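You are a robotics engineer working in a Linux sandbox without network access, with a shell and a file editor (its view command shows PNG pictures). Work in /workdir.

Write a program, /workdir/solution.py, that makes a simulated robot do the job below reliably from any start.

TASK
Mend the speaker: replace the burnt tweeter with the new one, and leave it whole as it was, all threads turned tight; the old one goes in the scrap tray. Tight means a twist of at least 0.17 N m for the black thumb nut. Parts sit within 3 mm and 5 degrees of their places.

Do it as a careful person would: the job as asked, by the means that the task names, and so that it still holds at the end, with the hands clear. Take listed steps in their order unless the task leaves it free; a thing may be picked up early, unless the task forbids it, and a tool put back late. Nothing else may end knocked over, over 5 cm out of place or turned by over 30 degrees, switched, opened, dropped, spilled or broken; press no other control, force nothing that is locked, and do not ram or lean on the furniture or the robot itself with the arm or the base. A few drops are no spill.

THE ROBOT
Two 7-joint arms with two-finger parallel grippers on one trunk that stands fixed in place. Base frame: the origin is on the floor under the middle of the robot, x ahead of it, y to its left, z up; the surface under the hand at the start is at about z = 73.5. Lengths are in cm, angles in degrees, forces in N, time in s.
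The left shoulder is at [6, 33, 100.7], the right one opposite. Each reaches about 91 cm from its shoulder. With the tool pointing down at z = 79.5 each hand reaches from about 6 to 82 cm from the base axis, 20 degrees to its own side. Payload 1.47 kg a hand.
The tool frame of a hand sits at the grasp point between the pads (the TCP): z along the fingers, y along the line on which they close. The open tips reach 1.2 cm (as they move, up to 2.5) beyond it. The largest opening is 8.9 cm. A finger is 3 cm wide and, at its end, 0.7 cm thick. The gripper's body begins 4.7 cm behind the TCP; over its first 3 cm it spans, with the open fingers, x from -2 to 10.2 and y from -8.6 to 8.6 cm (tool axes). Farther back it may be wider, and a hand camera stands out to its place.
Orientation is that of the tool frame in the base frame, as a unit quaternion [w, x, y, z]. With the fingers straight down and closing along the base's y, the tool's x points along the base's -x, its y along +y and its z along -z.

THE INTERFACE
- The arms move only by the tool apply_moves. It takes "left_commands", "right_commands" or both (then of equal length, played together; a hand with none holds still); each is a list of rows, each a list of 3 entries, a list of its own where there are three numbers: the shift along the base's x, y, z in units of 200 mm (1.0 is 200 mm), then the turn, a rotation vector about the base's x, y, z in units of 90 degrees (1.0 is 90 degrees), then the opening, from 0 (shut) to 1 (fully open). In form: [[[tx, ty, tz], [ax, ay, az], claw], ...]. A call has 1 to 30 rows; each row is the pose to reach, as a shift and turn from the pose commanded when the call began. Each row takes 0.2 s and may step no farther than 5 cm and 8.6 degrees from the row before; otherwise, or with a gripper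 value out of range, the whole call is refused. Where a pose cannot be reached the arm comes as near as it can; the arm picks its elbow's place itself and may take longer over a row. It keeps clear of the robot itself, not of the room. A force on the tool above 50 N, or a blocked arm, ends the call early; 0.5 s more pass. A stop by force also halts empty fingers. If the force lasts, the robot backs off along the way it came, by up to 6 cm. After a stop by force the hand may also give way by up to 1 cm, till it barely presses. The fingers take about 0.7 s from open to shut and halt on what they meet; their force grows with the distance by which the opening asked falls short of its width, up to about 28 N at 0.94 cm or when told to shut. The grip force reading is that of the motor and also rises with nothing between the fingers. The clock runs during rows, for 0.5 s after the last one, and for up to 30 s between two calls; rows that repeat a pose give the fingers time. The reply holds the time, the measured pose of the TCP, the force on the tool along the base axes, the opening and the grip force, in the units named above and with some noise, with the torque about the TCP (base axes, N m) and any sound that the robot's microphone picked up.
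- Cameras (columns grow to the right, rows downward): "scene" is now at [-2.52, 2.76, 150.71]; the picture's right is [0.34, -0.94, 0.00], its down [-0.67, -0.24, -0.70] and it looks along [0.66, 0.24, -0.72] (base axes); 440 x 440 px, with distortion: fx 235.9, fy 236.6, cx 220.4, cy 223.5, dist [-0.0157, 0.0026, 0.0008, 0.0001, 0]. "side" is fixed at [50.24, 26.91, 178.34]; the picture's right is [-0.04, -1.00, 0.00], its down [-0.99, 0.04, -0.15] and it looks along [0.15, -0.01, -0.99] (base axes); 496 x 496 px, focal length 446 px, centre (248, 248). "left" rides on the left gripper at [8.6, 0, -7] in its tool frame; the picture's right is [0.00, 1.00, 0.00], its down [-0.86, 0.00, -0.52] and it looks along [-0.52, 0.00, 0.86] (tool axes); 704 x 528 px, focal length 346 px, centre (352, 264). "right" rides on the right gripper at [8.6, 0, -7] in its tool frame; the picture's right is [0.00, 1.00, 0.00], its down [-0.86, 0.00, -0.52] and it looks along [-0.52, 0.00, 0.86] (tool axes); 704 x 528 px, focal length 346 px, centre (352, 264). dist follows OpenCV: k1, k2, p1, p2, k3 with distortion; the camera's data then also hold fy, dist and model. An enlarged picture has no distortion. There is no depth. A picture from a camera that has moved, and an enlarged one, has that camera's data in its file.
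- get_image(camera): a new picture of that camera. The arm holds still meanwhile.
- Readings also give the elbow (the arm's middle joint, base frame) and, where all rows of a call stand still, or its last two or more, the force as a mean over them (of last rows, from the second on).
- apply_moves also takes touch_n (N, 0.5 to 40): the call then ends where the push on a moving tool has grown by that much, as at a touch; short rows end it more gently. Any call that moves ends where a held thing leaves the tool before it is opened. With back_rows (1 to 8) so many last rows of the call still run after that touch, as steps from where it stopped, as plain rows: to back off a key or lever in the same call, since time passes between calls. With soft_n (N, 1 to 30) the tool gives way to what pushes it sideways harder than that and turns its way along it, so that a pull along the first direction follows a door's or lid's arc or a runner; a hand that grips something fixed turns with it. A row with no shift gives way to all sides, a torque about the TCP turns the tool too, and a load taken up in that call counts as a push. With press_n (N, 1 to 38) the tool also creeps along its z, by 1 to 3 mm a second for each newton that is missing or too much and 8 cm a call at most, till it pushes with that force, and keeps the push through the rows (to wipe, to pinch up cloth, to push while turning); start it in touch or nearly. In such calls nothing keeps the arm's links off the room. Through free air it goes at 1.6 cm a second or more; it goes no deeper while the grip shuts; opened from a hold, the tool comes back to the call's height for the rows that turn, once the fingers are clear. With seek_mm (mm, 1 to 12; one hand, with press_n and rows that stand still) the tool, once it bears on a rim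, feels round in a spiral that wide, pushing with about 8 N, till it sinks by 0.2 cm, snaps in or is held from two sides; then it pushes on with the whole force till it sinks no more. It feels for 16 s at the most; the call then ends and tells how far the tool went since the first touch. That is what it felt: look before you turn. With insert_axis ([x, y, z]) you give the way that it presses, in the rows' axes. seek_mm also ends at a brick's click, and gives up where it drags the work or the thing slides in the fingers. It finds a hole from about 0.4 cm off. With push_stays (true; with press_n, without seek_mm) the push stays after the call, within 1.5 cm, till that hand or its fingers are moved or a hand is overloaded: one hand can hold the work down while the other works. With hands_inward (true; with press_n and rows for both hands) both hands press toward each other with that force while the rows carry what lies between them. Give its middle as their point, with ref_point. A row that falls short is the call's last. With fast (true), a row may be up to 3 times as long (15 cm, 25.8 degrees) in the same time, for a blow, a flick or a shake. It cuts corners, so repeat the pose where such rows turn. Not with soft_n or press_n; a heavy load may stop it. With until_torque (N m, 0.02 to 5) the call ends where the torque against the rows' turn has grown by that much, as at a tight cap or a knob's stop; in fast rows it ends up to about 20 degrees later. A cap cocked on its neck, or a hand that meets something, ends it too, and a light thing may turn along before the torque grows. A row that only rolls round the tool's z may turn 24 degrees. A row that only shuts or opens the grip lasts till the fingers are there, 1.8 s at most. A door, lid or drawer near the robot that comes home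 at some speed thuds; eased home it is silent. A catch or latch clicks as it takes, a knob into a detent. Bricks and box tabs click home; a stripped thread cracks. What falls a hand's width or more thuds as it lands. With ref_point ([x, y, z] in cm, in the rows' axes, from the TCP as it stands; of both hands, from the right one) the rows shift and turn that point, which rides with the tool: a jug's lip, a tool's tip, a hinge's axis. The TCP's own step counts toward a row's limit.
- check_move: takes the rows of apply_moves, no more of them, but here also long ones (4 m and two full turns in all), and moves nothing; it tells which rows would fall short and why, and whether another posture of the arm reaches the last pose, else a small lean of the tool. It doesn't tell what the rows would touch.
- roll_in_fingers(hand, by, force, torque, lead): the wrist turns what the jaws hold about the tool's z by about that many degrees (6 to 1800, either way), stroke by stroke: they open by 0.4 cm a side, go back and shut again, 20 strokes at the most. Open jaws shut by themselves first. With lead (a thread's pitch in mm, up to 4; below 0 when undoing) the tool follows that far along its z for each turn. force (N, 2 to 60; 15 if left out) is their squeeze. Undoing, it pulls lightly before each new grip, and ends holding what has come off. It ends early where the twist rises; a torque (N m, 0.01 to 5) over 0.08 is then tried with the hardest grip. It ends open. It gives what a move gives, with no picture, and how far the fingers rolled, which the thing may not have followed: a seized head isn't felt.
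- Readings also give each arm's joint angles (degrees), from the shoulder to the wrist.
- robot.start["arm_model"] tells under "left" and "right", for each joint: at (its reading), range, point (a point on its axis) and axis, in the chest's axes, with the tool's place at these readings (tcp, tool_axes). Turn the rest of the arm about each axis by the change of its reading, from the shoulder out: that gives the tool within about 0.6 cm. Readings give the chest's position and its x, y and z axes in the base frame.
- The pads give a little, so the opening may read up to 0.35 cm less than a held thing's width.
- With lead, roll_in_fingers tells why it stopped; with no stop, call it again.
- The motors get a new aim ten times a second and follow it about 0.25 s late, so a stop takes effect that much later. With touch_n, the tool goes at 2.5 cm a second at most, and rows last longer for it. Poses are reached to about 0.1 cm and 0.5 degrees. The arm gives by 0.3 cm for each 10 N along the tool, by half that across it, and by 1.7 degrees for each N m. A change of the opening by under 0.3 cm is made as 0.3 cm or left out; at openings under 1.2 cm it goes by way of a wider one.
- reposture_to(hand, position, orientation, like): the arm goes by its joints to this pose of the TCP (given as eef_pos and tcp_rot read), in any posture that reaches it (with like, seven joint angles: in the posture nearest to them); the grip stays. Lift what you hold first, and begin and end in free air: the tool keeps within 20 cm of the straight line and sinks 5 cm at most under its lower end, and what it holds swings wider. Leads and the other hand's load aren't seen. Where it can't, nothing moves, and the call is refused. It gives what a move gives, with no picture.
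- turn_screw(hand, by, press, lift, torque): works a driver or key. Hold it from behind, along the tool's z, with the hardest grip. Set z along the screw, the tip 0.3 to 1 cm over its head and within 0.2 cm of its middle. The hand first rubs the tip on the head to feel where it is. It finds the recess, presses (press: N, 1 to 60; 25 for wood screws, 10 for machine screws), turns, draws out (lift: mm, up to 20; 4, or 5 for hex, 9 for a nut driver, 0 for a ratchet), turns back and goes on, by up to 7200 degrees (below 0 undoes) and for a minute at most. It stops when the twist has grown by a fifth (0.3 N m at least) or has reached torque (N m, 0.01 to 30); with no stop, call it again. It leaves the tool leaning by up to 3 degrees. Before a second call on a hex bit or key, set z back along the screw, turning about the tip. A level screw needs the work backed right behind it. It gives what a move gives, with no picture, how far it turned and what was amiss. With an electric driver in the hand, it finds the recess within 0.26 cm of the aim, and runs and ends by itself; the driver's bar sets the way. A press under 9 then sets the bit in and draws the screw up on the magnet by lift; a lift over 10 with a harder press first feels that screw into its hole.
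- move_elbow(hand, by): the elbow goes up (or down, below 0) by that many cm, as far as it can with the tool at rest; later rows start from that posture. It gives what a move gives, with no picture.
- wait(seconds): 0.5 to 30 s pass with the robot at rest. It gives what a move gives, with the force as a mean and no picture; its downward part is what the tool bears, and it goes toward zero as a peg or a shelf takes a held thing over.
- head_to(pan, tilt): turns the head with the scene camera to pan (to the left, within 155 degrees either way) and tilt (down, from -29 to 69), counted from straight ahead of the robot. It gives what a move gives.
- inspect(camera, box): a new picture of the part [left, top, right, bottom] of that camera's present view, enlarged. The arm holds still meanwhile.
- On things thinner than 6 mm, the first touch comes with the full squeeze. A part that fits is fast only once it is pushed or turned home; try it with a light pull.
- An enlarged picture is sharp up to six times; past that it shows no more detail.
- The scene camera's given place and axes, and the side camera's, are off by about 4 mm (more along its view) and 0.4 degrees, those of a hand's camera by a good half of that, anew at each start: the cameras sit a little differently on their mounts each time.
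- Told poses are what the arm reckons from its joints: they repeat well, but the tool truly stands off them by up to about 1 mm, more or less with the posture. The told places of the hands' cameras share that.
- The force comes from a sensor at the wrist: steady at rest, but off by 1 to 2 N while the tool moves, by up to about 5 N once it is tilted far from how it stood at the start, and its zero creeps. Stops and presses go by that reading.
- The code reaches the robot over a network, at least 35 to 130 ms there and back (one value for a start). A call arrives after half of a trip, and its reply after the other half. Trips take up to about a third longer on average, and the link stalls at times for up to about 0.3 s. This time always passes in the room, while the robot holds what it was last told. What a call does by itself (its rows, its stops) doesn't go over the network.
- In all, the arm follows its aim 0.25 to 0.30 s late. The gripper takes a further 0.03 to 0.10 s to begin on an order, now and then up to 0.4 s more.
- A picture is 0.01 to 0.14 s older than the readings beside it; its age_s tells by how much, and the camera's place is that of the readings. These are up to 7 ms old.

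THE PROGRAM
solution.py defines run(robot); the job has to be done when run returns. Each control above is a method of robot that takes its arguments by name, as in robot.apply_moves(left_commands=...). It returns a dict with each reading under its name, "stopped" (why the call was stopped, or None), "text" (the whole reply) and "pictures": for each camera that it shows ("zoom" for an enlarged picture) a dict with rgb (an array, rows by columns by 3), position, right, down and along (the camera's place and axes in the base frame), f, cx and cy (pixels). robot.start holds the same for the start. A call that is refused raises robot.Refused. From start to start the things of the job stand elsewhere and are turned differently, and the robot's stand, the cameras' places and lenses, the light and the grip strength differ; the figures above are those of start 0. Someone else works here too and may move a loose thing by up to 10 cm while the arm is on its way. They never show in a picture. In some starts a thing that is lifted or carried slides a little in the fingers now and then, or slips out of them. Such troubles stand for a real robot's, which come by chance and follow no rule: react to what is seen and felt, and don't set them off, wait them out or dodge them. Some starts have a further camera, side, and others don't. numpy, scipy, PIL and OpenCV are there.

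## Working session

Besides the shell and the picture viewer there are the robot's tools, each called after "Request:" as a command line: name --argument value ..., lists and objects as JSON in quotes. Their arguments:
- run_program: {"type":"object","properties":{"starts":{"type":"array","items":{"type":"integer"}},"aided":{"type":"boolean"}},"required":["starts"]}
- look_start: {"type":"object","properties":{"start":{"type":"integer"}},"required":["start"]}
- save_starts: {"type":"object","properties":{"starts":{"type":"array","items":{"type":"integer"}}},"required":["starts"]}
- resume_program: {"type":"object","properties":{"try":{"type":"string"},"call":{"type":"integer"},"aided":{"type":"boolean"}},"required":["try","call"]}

Start 0 reads:
clock: 0.0
left_eef_pos: [49.69, 43.12, 109.16]
left_tcp_rot: [0.0, 0.001, 1.0, 0.0]
left_contact_force: [0.0, 0.0, 0.0]
left_ft_torque: [0.0, 0.0, 0.0]
left_width: 8.88
left_grip_force: 0.0
left_joint angles: [-28.9, -6.0, 14.8, 102.9, 1.5, 82.9, 165.6]
left_elbow: [8.4, 32.79, 130.4]
right_eef_pos: [49.75, 4.99, 102.95]
right_tcp_rot: [0.0, 0.0, 1.0, 0.0]
right_contact_force: [0.0, 0.0, 0.0]
right_ft_torque: [0.0, 0.0, 0.0]
right_width: 8.88
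right_grip_force: 0.1
right_joint angles: [36.3, 20.7, 6.0, 79.9, -2.2, 79.5, -137.7]
right_elbow: [18.01, -23.5, 126.31]
chest position: [-0.02, 0.01, 100.69]
chest axes: [[1.0, -0.0004, 0.0], [0.0004, 1.0, 0.0], [0.0, 0.0, 1.0]]
head pan, tilt: [19.7, 45.7]
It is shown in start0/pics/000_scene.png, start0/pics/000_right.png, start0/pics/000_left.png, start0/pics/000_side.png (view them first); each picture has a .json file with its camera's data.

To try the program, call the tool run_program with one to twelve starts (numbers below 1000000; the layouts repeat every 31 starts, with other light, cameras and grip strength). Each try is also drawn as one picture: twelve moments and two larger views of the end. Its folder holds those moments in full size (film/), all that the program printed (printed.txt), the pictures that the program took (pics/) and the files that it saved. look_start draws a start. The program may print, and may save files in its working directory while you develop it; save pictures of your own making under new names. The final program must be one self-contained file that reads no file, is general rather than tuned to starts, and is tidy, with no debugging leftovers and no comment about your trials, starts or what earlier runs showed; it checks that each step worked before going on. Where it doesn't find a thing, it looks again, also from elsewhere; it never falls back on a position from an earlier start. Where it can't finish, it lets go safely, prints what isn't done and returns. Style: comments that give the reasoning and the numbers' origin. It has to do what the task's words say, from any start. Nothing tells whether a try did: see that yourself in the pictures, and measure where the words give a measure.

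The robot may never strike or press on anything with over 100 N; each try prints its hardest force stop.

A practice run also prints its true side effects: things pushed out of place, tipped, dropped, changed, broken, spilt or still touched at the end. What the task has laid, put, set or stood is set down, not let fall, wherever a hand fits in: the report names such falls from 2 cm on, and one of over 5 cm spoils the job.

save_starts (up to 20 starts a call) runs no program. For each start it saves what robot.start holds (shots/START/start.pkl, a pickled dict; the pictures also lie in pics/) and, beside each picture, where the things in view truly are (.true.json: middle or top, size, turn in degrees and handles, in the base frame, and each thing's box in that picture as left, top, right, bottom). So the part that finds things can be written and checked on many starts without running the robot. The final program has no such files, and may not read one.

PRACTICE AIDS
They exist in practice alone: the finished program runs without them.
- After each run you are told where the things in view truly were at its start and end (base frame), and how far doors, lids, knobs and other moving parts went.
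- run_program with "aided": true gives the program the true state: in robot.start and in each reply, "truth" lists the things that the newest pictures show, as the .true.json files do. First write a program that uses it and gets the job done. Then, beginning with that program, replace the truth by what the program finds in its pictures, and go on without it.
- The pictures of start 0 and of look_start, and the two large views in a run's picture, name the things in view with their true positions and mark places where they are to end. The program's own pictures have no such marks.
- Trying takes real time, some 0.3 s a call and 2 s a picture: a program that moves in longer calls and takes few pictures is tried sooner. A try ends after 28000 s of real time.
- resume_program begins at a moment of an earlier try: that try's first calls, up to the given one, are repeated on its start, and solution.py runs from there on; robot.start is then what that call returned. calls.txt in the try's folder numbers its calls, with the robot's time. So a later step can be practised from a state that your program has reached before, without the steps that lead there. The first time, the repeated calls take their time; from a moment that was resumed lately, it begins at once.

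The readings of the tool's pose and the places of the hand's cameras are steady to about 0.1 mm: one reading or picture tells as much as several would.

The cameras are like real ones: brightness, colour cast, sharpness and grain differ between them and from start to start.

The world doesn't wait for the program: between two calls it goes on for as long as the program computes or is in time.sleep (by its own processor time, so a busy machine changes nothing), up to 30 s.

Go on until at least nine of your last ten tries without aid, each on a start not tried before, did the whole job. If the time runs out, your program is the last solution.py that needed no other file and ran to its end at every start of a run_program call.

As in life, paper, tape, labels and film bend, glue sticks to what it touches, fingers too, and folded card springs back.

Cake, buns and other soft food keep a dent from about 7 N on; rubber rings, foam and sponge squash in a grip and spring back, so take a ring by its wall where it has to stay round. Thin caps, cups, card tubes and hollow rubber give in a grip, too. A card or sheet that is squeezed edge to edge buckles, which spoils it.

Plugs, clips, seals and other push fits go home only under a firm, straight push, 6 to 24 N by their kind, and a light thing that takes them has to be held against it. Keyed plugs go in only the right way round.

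```bash
cd /workdir; ls -laR . | head -50; cat start0/pics/*.json; nproc; free -g; python3 -c "import cv2, scipy, numpy; print(cv2.__version__, scipy.__version__, numpy.__version__)"; pip list 2>/dev/null
```

```text
.:
total 16
drwxr-xr-x  4 agent agent 4096 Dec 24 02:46 .
drwxr-xr-x 22 root  root  4096 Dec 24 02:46 ..
drwxr-xr-x  2 agent agent 4096 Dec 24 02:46 pics
drwxr-xr-x  3 agent agent 4096 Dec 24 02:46 start0

./pics:
total 8
drwxr-xr-x 2 agent agent 4096 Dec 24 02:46 .
drwxr-xr-x 4 agent agent 4096 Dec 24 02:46 ..

./start0:
total 12
drwxr-xr-x 3 agent agent 4096 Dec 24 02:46 .
drwxr-xr-x 4 agent agent 4096 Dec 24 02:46 ..
drwxr-xr-x 2 agent agent 4096 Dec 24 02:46 pics

./start0/pics:
total 1580
drwxr-xr-x 2 agent agent   4096 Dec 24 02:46 .
drwxr-xr-x 3 agent agent   4096 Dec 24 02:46 ..
-rw-r--r-- 1 agent agent    193 Jan  1  1970 000_left.json
-rw-r--r-- 1 agent agent 514109 Jan  1  1970 000_left.png
-rw-r--r-- 1 agent agent    194 Jan  1  1970 000_right.json
-rw-r--r-- 1 agent agent 451425 Jan  1  1970 000_right.png
-rw-r--r-- 1 agent agent    272 Jan  1  1970 000_scene.json
-rw-r--r-- 1 agent agent 303317 Jan  1  1970 000_scene.png
-rw-r--r-- 1 agent agent    197 Jan  1  1970 000_side.json
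-rw-r--r-- 1 agent agent 313588 Jan  1  1970 000_side.png
{"position": [41.18, 43.02, 116.1], "right": [0.0015, 1.0, 0.0008], "down": [0.8563, -0.0017, 0.5166], "along": [0.5166, -0.0001, -0.8563], "f": 345.6, "cx": 352.0, "cy": 264.0, "age_s": 0.025}{"position": [41.19, 4.91, 109.94], "right": [0.0005, 1.0, -0.0002], "down": [0.8564, -0.0003, 0.5164], "along": [0.5164, -0.0004, -0.8564], "f": 345.6, "cx": 352.0, "cy": 264.0, "age_s": 0.021}{"position": [-2.52, 2.76, 150.71], "right": [0.3374, -0.9414, 0.0], "down": [-0.6741, -0.2416, -0.698], "along": [0.6571, 0.2355, -0.7161], "f": 235.9, "cx": 220.4, "cy": 223.5, "fy": 236.6, "dist": [-0.0157, 0.0026, 0.0008, 0.0001, 0], "model": "radial", "age_s": 0.024}{"position": [50.24, 26.91, 178.34], "right": [-0.0393, -0.9992, 0.0], "down": [-0.9879, 0.0388, -0.1502], "along": [0.1501, -0.0059, -0.9887], "f": 445.8, "cx": 248.0, "cy": 248.0, "age_s": 0.041}2
               total        used        free      shared  buff/cache   available
Mem:               3           0           3           0           0           3
Swap:              0           0           0
4.12.0 1.16.1 2.3.5
```

View /workdir/start0/pics/000_scene.png

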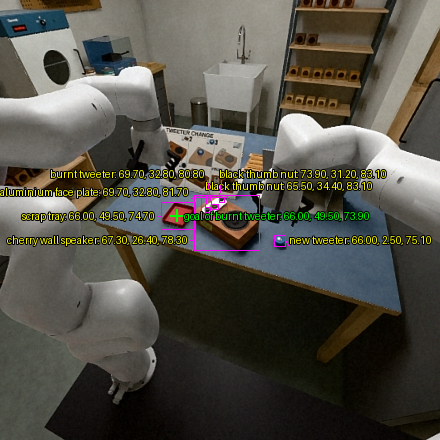

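View /workdir/start0/pics/000_right.png

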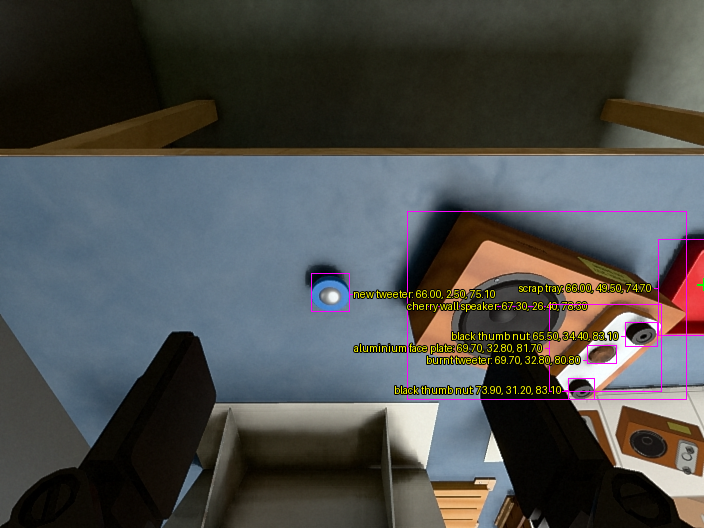

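View /workdir/start0/pics/000_left.png

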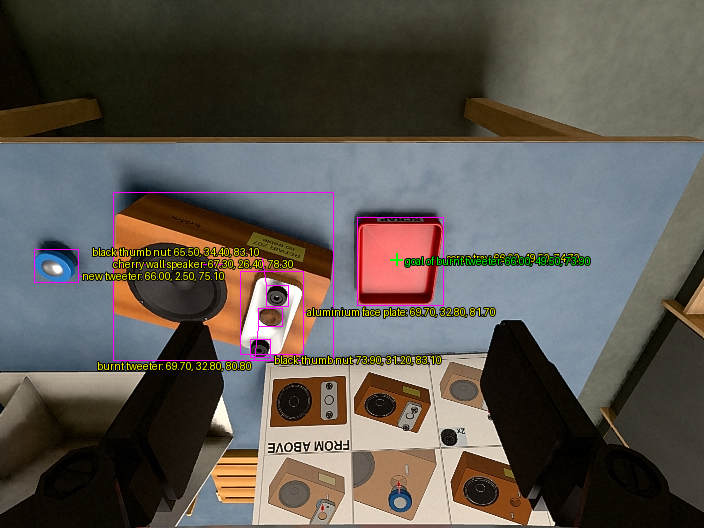

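View /workdir/start0/pics/000_side.png

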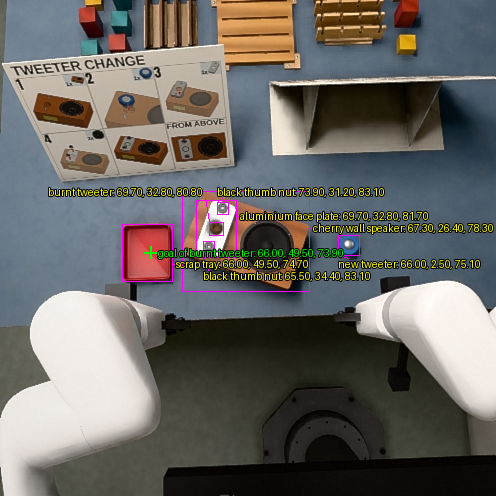

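Request:
save_starts --starts '[0,1,2,3,4,5,6,7,8,9,10,11,12,13,14,15,16,17,18,19]'

```text
shots/0: start.pkl, pics/000_scene.true.json, pics/000_right.true.json, pics/000_left.true.json, pics/000_side.true.json
shots/1: start.pkl, pics/000_scene.true.json, pics/000_right.true.json, pics/000_left.true.json, pics/000_side.true.json
shots/2: start.pkl, pics/000_scene.true.json, pics/000_right.true.json, pics/000_left.true.json, pics/000_side.true.json
shots/3: start.pkl, pics/000_scene.true.json, pics/000_right.true.json, pics/000_left.true.json, pics/000_side.true.json
shots/4: start.pkl, pics/000_scene.true.json, pics/000_right.true.json, pics/000_left.true.json, pics/000_side.true.json
shots/5: start.pkl, pics/000_scene.true.json, pics/000_right.true.json, pics/000_left.true.json, pics/000_side.true.json
shots/6: start.pkl, pics/000_scene.true.json, pics/000_right.true.json, pics/000_left.true.json, pics/000_side.true.json
shots/7: start.pkl, pics/000_scene.true.json, pics/000_right.true.json, pics/000_left.true.json, pics/000_side.true.json
shots/8: start.pkl, pics/000_scene.true.json, pics/000_right.true.json, pics/000_left.true.json, pics/000_side.true.json
shots/9: start.pkl, pics/000_scene.true.json, pics/000_right.true.json, pics/000_left.true.json, pics/000_side.true.json
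shots/10: start.pkl, pics/000_scene.true.json, pics/000_right.true.json, pics/000_left.true.json, pics/000_side.true.json
shots/11: start.pkl, pics/000_scene.true.json, pics/000_right.true.json, pics/000_left.true.json, pics/000_side.true.json
shots/12: start.pkl, pics/000_scene.true.json, pics/000_right.true.json, pics/000_left.true.json, pics/000_side.true.json
shots/13: start.pkl, pics/000_scene.true.json, pics/000_right.true.json, pics/000_left.true.json, pics/000_side.true.json
shots/14: start.pkl, pics/000_scene.true.json, pics/000_right.true.json, pics/000_left.true.json, pics/000_side.true.json
shots/15: start.pkl, pics/000_scene.true.json, pics/000_right.true.json, pics/000_left.true.json, pics/000_side.true.json
shots/16: start.pkl, pics/000_scene.true.json, pics/000_right.true.json, pics/000_left.true.json, pics/000_side.true.json
shots/17: start.pkl, pics/000_scene.true.json, pics/000_right.true.json, pics/000_left.true.json, pics/000_side.true.json
shots/18: start.pkl, pics/000_scene.true.json, pics/000_right.true.json, pics/000_left.true.json, pics/000_side.true.json
shots/19: start.pkl, pics/000_scene.true.json, pics/000_right.true.json, pics/000_left.true.json, pics/000_side.true.json
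```

```bash
cd /workdir; ls shots/0 shots/0/pics shots/1/pics; cat shots/0/pics/000_left.true.json; echo; python3 -c "
import pickle
d=pickle.load(open('shots/0/start.pkl','rb'))
for k,v in d.items():
    if k=='pictures':
        for c,p in v.items(): print(c,{kk:(vv.shape if kk=='rgb' else vv) for kk,vv in p.items()})
    else: print(k,repr(v))
"
```

```text
shots/0:
pics
start.pkl

shots/0/pics:
000_left.json
000_left.png
000_left.true.json
000_right.json
000_right.png
000_right.true.json
000_scene.json
000_scene.png
000_scene.true.json
000_side.json
000_side.png
000_side.true.json

shots/1/pics:
000_left.json
000_left.png
000_left.true.json
000_right.json
000_right.png
000_right.true.json
000_scene.json
000_scene.png
000_scene.true.json
000_side.json
000_side.png
000_side.true.json
{"time_s": 0.0, "things": [{"name": "cherry wall speaker", "centre": [67.3, 26.4, 78.3], "size": [25.0, 15.0, 9.7], "yaw": -111.0, "tilt": 0, "foot_top_z": [73.5, 83.2], "box": [113, 192, 333, 360]}, {"name": "new tweeter", "centre": [66.0, 2.5, 75.1], "size": [4.6, 4.6, 3.2], "yaw": 76.0, "tilt": 0, "foot_top_z": [73.5, 76.7], "box": [34, 249, 78, 282]}, {"name": "aluminium face plate", "centre": [69.7, 32.8, 81.7], "size": [5.6, 12.0, 1.4], "yaw": -111.0, "tilt": 0, "foot_top_z": [81.0, 82.4], "box": [240, 271, 303, 354]}, {"name": "black thumb nut", "centre": [65.5, 34.4, 83.1], "size": [2.4, 2.4, 1.4], "yaw": -111.0, "tilt": 0, "foot_top_z": [82.4, 83.8], "box": [266, 285, 288, 306]}, {"name": "black thumb nut", "centre": [73.9, 31.2, 83.1], "size": [2.4, 2.4, 1.4], "yaw": -111.0, "tilt": 0, "foot_top_z": [82.4, 83.8], "box": [250, 339, 270, 357]}, {"name": "burnt tweeter", "centre": [69.7, 32.8, 80.8], "size": [4.6, 4.6, 3.2], "yaw": -111.0, "tilt": 0, "foot_top_z": [79.2, 82.4], "box":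 [258, 308, 282, 326]}, {"name": "scrap", "top": [66.0, 49.5, 73.9], "size": [10.4, 12.4], "yaw": -90.0}, {"name": "scrap tray", "centre": [66.0, 49.5, 74.7], "size": [11.0, 13.0, 2.5], "yaw": -90.0, "tilt": 0, "foot_top_z": [73.5, 76.0], "box": [357, 217, 443, 305]}]}
stopped None
text 'clock: 0.0\nleft_eef_pos: [49.69, 43.12, 109.16]\nleft_tcp_rot: [0.0, 0.001, 1.0, 0.0]\nleft_contact_force: [0.0, 0.0, 0.0]\nleft_ft_torque: [0.0, 0.0, 0.0]\nleft_width: 8.88\nleft_grip_force: 0.0\nleft_joint angles: [-28.9, -6.0, 14.8, 102.9, 1.5, 82.9, 165.6]\nleft_elbow: [8.4, 32.79, 130.4]\nright_eef_pos: [49.75, 4.99, 102.95]\nright_tcp_rot: [0.0, 0.0, 1.0, 0.0]\nright_contact_force: [0.0, 0.0, 0.0]\nright_ft_torque: [0.0, 0.0, 0.0]\nright_width: 8.88\nright_grip_force: 0.1\nright_joint angles: [36.3, 20.7, 6.0, 79.9, -2.2, 79.5, -137.7]\nright_elbow: [18.01, -23.5, 126.31]\nchest position: [-0.02, 0.01, 100.69]\nchest axes: [[1.0, -0.0004, 0.0], [0.0004, 1.0, 0.0], [0.0, 0.0, 1.0]]\nhead pan, tilt: [19.7, 45.7]'
clock 0.0
left_eef_pos [49.69, 43.12, 109.16]
left_tcp_rot [0.0, 0.001, 1.0, 0.0]
left_contact_force [0.0, 0.0, 0.0]
left_ft_torque [0.0, 0.0, 0.0]
left_width 8.88
left_grip_force 0.0
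left_joint angles [-28.9, -6.0, 14.8, 102.9, 1.5, 82.9, 165.6]
left_elbow [8.4, 32.79, 130.4]
right_eef_pos [49.75, 4.99, 102.95]
right_tcp_rot [0.0, 0.0, 1.0, 0.0]
right_contact_force [0.0, 0.0, 0.0]
right_ft_torque [0.0, 0.0, 0.0]
right_width 8.88
right_grip_force 0.1
right_joint angles [36.3, 20.7, 6.0, 79.9, -2.2, 79.5, -137.7]
right_elbow [18.01, -23.5, 126.31]
chest position [-0.02, 0.01, 100.69]
chest axes [[1.0, -0.0004, 0.0], [0.0004, 1.0, 0.0], [0.0, 0.0, 1.0]]
head pan, tilt [19.7, 45.7]
scene {'position': array([ -2.52,   2.76, 150.71]), 'right': array([ 0.3374, -0.9414,  0.    ]), 'down': array([-0.6741, -0.2416, -0.698 ]), 'along': array([ 0.6571,  0.2355, -0.7161]), 'f': 235.9, 'cx': 220.4, 'cy': 223.5, 'fy': 236.6, 'dist': array([-0.0157,  0.0026,  0.0008,  0.0001,  0.    ]), 'model': 'radial', 'age_s': 0.024, 'rgb': (440, 440, 3)}
right {'position': array([ 41.19,   4.91, 109.94]), 'right': array([ 5.e-04,  1.e+00, -2.e-04]), 'down': array([ 8.564e-01, -3.000e-04,  5.164e-01]), 'along': array([ 5.164e-01, -4.000e-04, -8.564e-01]), 'f': 345.6, 'cx': 352.0, 'cy': 264.0, 'age_s': 0.021, 'rgb': (528, 704, 3)}
left {'position': array([ 41.18,  43.02, 116.1 ]), 'right': array([1.5e-03, 1.0e+00, 8.0e-04]), 'down': array([ 0.8563, -0.0017,  0.5166]), 'along': array([ 5.166e-01, -1.000e-04, -8.563e-01]), 'f': 345.6, 'cx': 352.0, 'cy': 264.0, 'age_s': 0.025, 'rgb': (528, 704, 3)}
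side {'position': array([ 50.24,  26.91, 178.34]), 'right': array([-0.0393, -0.9992,  0.    ]), 'down': array([-0.9879,  0.0388, -0.1502]), 'along': array([ 0.1501, -0.0059, -0.9887]), 'f': 445.8, 'cx': 248.0, 'cy': 248.0, 'age_s': 0.041, 'rgb': (496, 496, 3)}
arm_model {'left': {'at': [-28.9, -5.98, 14.82, 102.87, 1.5, 82.89, 165.61], 'range': [[-175.0, 175.0], [-116.0, 118.0], [-175.0, 175.0], [-3.0, 181.0], [-175.0, 175.0], [-95.0, 178.0], [-175.0, 175.0]], 'point': [[6.0, 33.0, 0.0], [6.0, 33.0, 0.0], [3.33, 31.52, 29.14], [8.4, 32.79, 29.67], [42.3, 41.24, 33.13], [42.3, 41.24, 33.13], [49.67, 43.13, 23.44]], 'axis': [[0.0, 0.0, -1.0], [-0.4833, 0.8755, 0.0], [0.0912, 0.0504, -0.9946], [-0.2444, 0.9693, 0.0267], [-0.9614, -0.2458, 0.1233], [-0.2477, 0.9688, 0.0006], [-0.0003, -0.0007, 1.0]], 'slides': [False, False, False, False, False, False, False], 'tcp': [49.67, 43.14, 8.46], 'tool_axes': [[-1.0, 0.0008, -0.0003], [0.0008, 1.0, 0.0007], [0.0003, 0.0007, -1.0]]}, 'right': {'at': [36.28, 20.75, 6.05, 79.88, -2.18, 79.47, -137.68], 'range': [[-175.0, 175.0], [-116.0, 118.0], [-175.0, 175.0], [-3.0, 181.0], [-175.0, 175.0], [-95.0, 178.0], [-175.0, 175.0]], 'point': [[6.0, -33.0, 0.0], [6.0, -33.0, 0.0], [14.37, -26.86, 27.4], [17.98, -23.52, 25.55], [44.11, -0.11, 26.92], [44.11, -0.11, 26.92], [49.73, 5.01, 17.22]], 'axis': [[0.0, 0.0, 1.0], [-0.5917, 0.8062, 0.0], [0.2856, 0.2096, 0.9351], [-0.6678, 0.7434, 0.0373], [0.7268, 0.6621, -0.1825], [-0.6735, 0.7392, -0.0001], [0.0002, 0.0001, -1.0]], 'slides': [False, False, False, False, False, False, False], 'tcp': [49.74, 5.01, 2.24], 'tool_axes': [[-1.0, -0.0002, -0.0002], [-0.0002, 1.0, 0.0001], [0.0002, 0.0001, -1.0]]}}
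```

Request:
save_starts --starts '[20,21,22,23,24,25,26,27,28,29,30,31,32,33,34,35,36,37,38,39]'

```text
shots/20: start.pkl, pics/000_scene.true.json, pics/000_right.true.json, pics/000_left.true.json, pics/000_side.true.json
shots/21: start.pkl, pics/000_scene.true.json, pics/000_right.true.json, pics/000_left.true.json, pics/000_side.true.json
shots/22: start.pkl, pics/000_scene.true.json, pics/000_right.true.json, pics/000_left.true.json, pics/000_side.true.json
shots/23: start.pkl, pics/000_scene.true.json, pics/000_right.true.json, pics/000_left.true.json, pics/000_side.true.json
shots/24: start.pkl, pics/000_scene.true.json, pics/000_right.true.json, pics/000_left.true.json, pics/000_side.true.json
shots/25: start.pkl, pics/000_scene.true.json, pics/000_right.true.json, pics/000_left.true.json, pics/000_side.true.json
shots/26: start.pkl, pics/000_scene.true.json, pics/000_right.true.json, pics/000_left.true.json, pics/000_side.true.json
shots/27: start.pkl, pics/000_scene.true.json, pics/000_right.true.json, pics/000_left.true.json, pics/000_side.true.json
shots/28: start.pkl, pics/000_scene.true.json, pics/000_right.true.json, pics/000_left.true.json, pics/000_side.true.json
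shots/29: start.pkl, pics/000_scene.true.json, pics/000_right.true.json, pics/000_left.true.json, pics/000_side.true.json
shots/30: start.pkl, pics/000_scene.true.json, pics/000_right.true.json, pics/000_left.true.json, pics/000_side.true.json
shots/31: start.pkl, pics/000_scene.true.json, pics/000_right.true.json, pics/000_left.true.json, pics/000_side.true.json
shots/32: start.pkl, pics/000_scene.true.json, pics/000_right.true.json, pics/000_left.true.json, pics/000_side.true.json
shots/33: start.pkl, pics/000_scene.true.json, pics/000_right.true.json, pics/000_left.true.json, pics/000_side.true.json
shots/34: start.pkl, pics/000_scene.true.json, pics/000_right.true.json, pics/000_left.true.json, pics/000_side.true.json
shots/35: start.pkl, pics/000_scene.true.json, pics/000_right.true.json, pics/000_left.true.json, pics/000_side.true.json
shots/36: start.pkl, pics/000_scene.true.json, pics/000_right.true.json, pics/000_left.true.json, pics/000_side.true.json
shots/37: start.pkl, pics/000_scene.true.json, pics/000_right.true.json, pics/000_left.true.json, pics/000_side.true.json
shots/38: start.pkl, pics/000_scene.true.json, pics/000_right.true.json, pics/000_left.true.json, pics/000_side.true.json
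shots/39: start.pkl, pics/000_scene.true.json, pics/000_right.true.json, pics/000_left.true.json, pics/000_side.true.json
```

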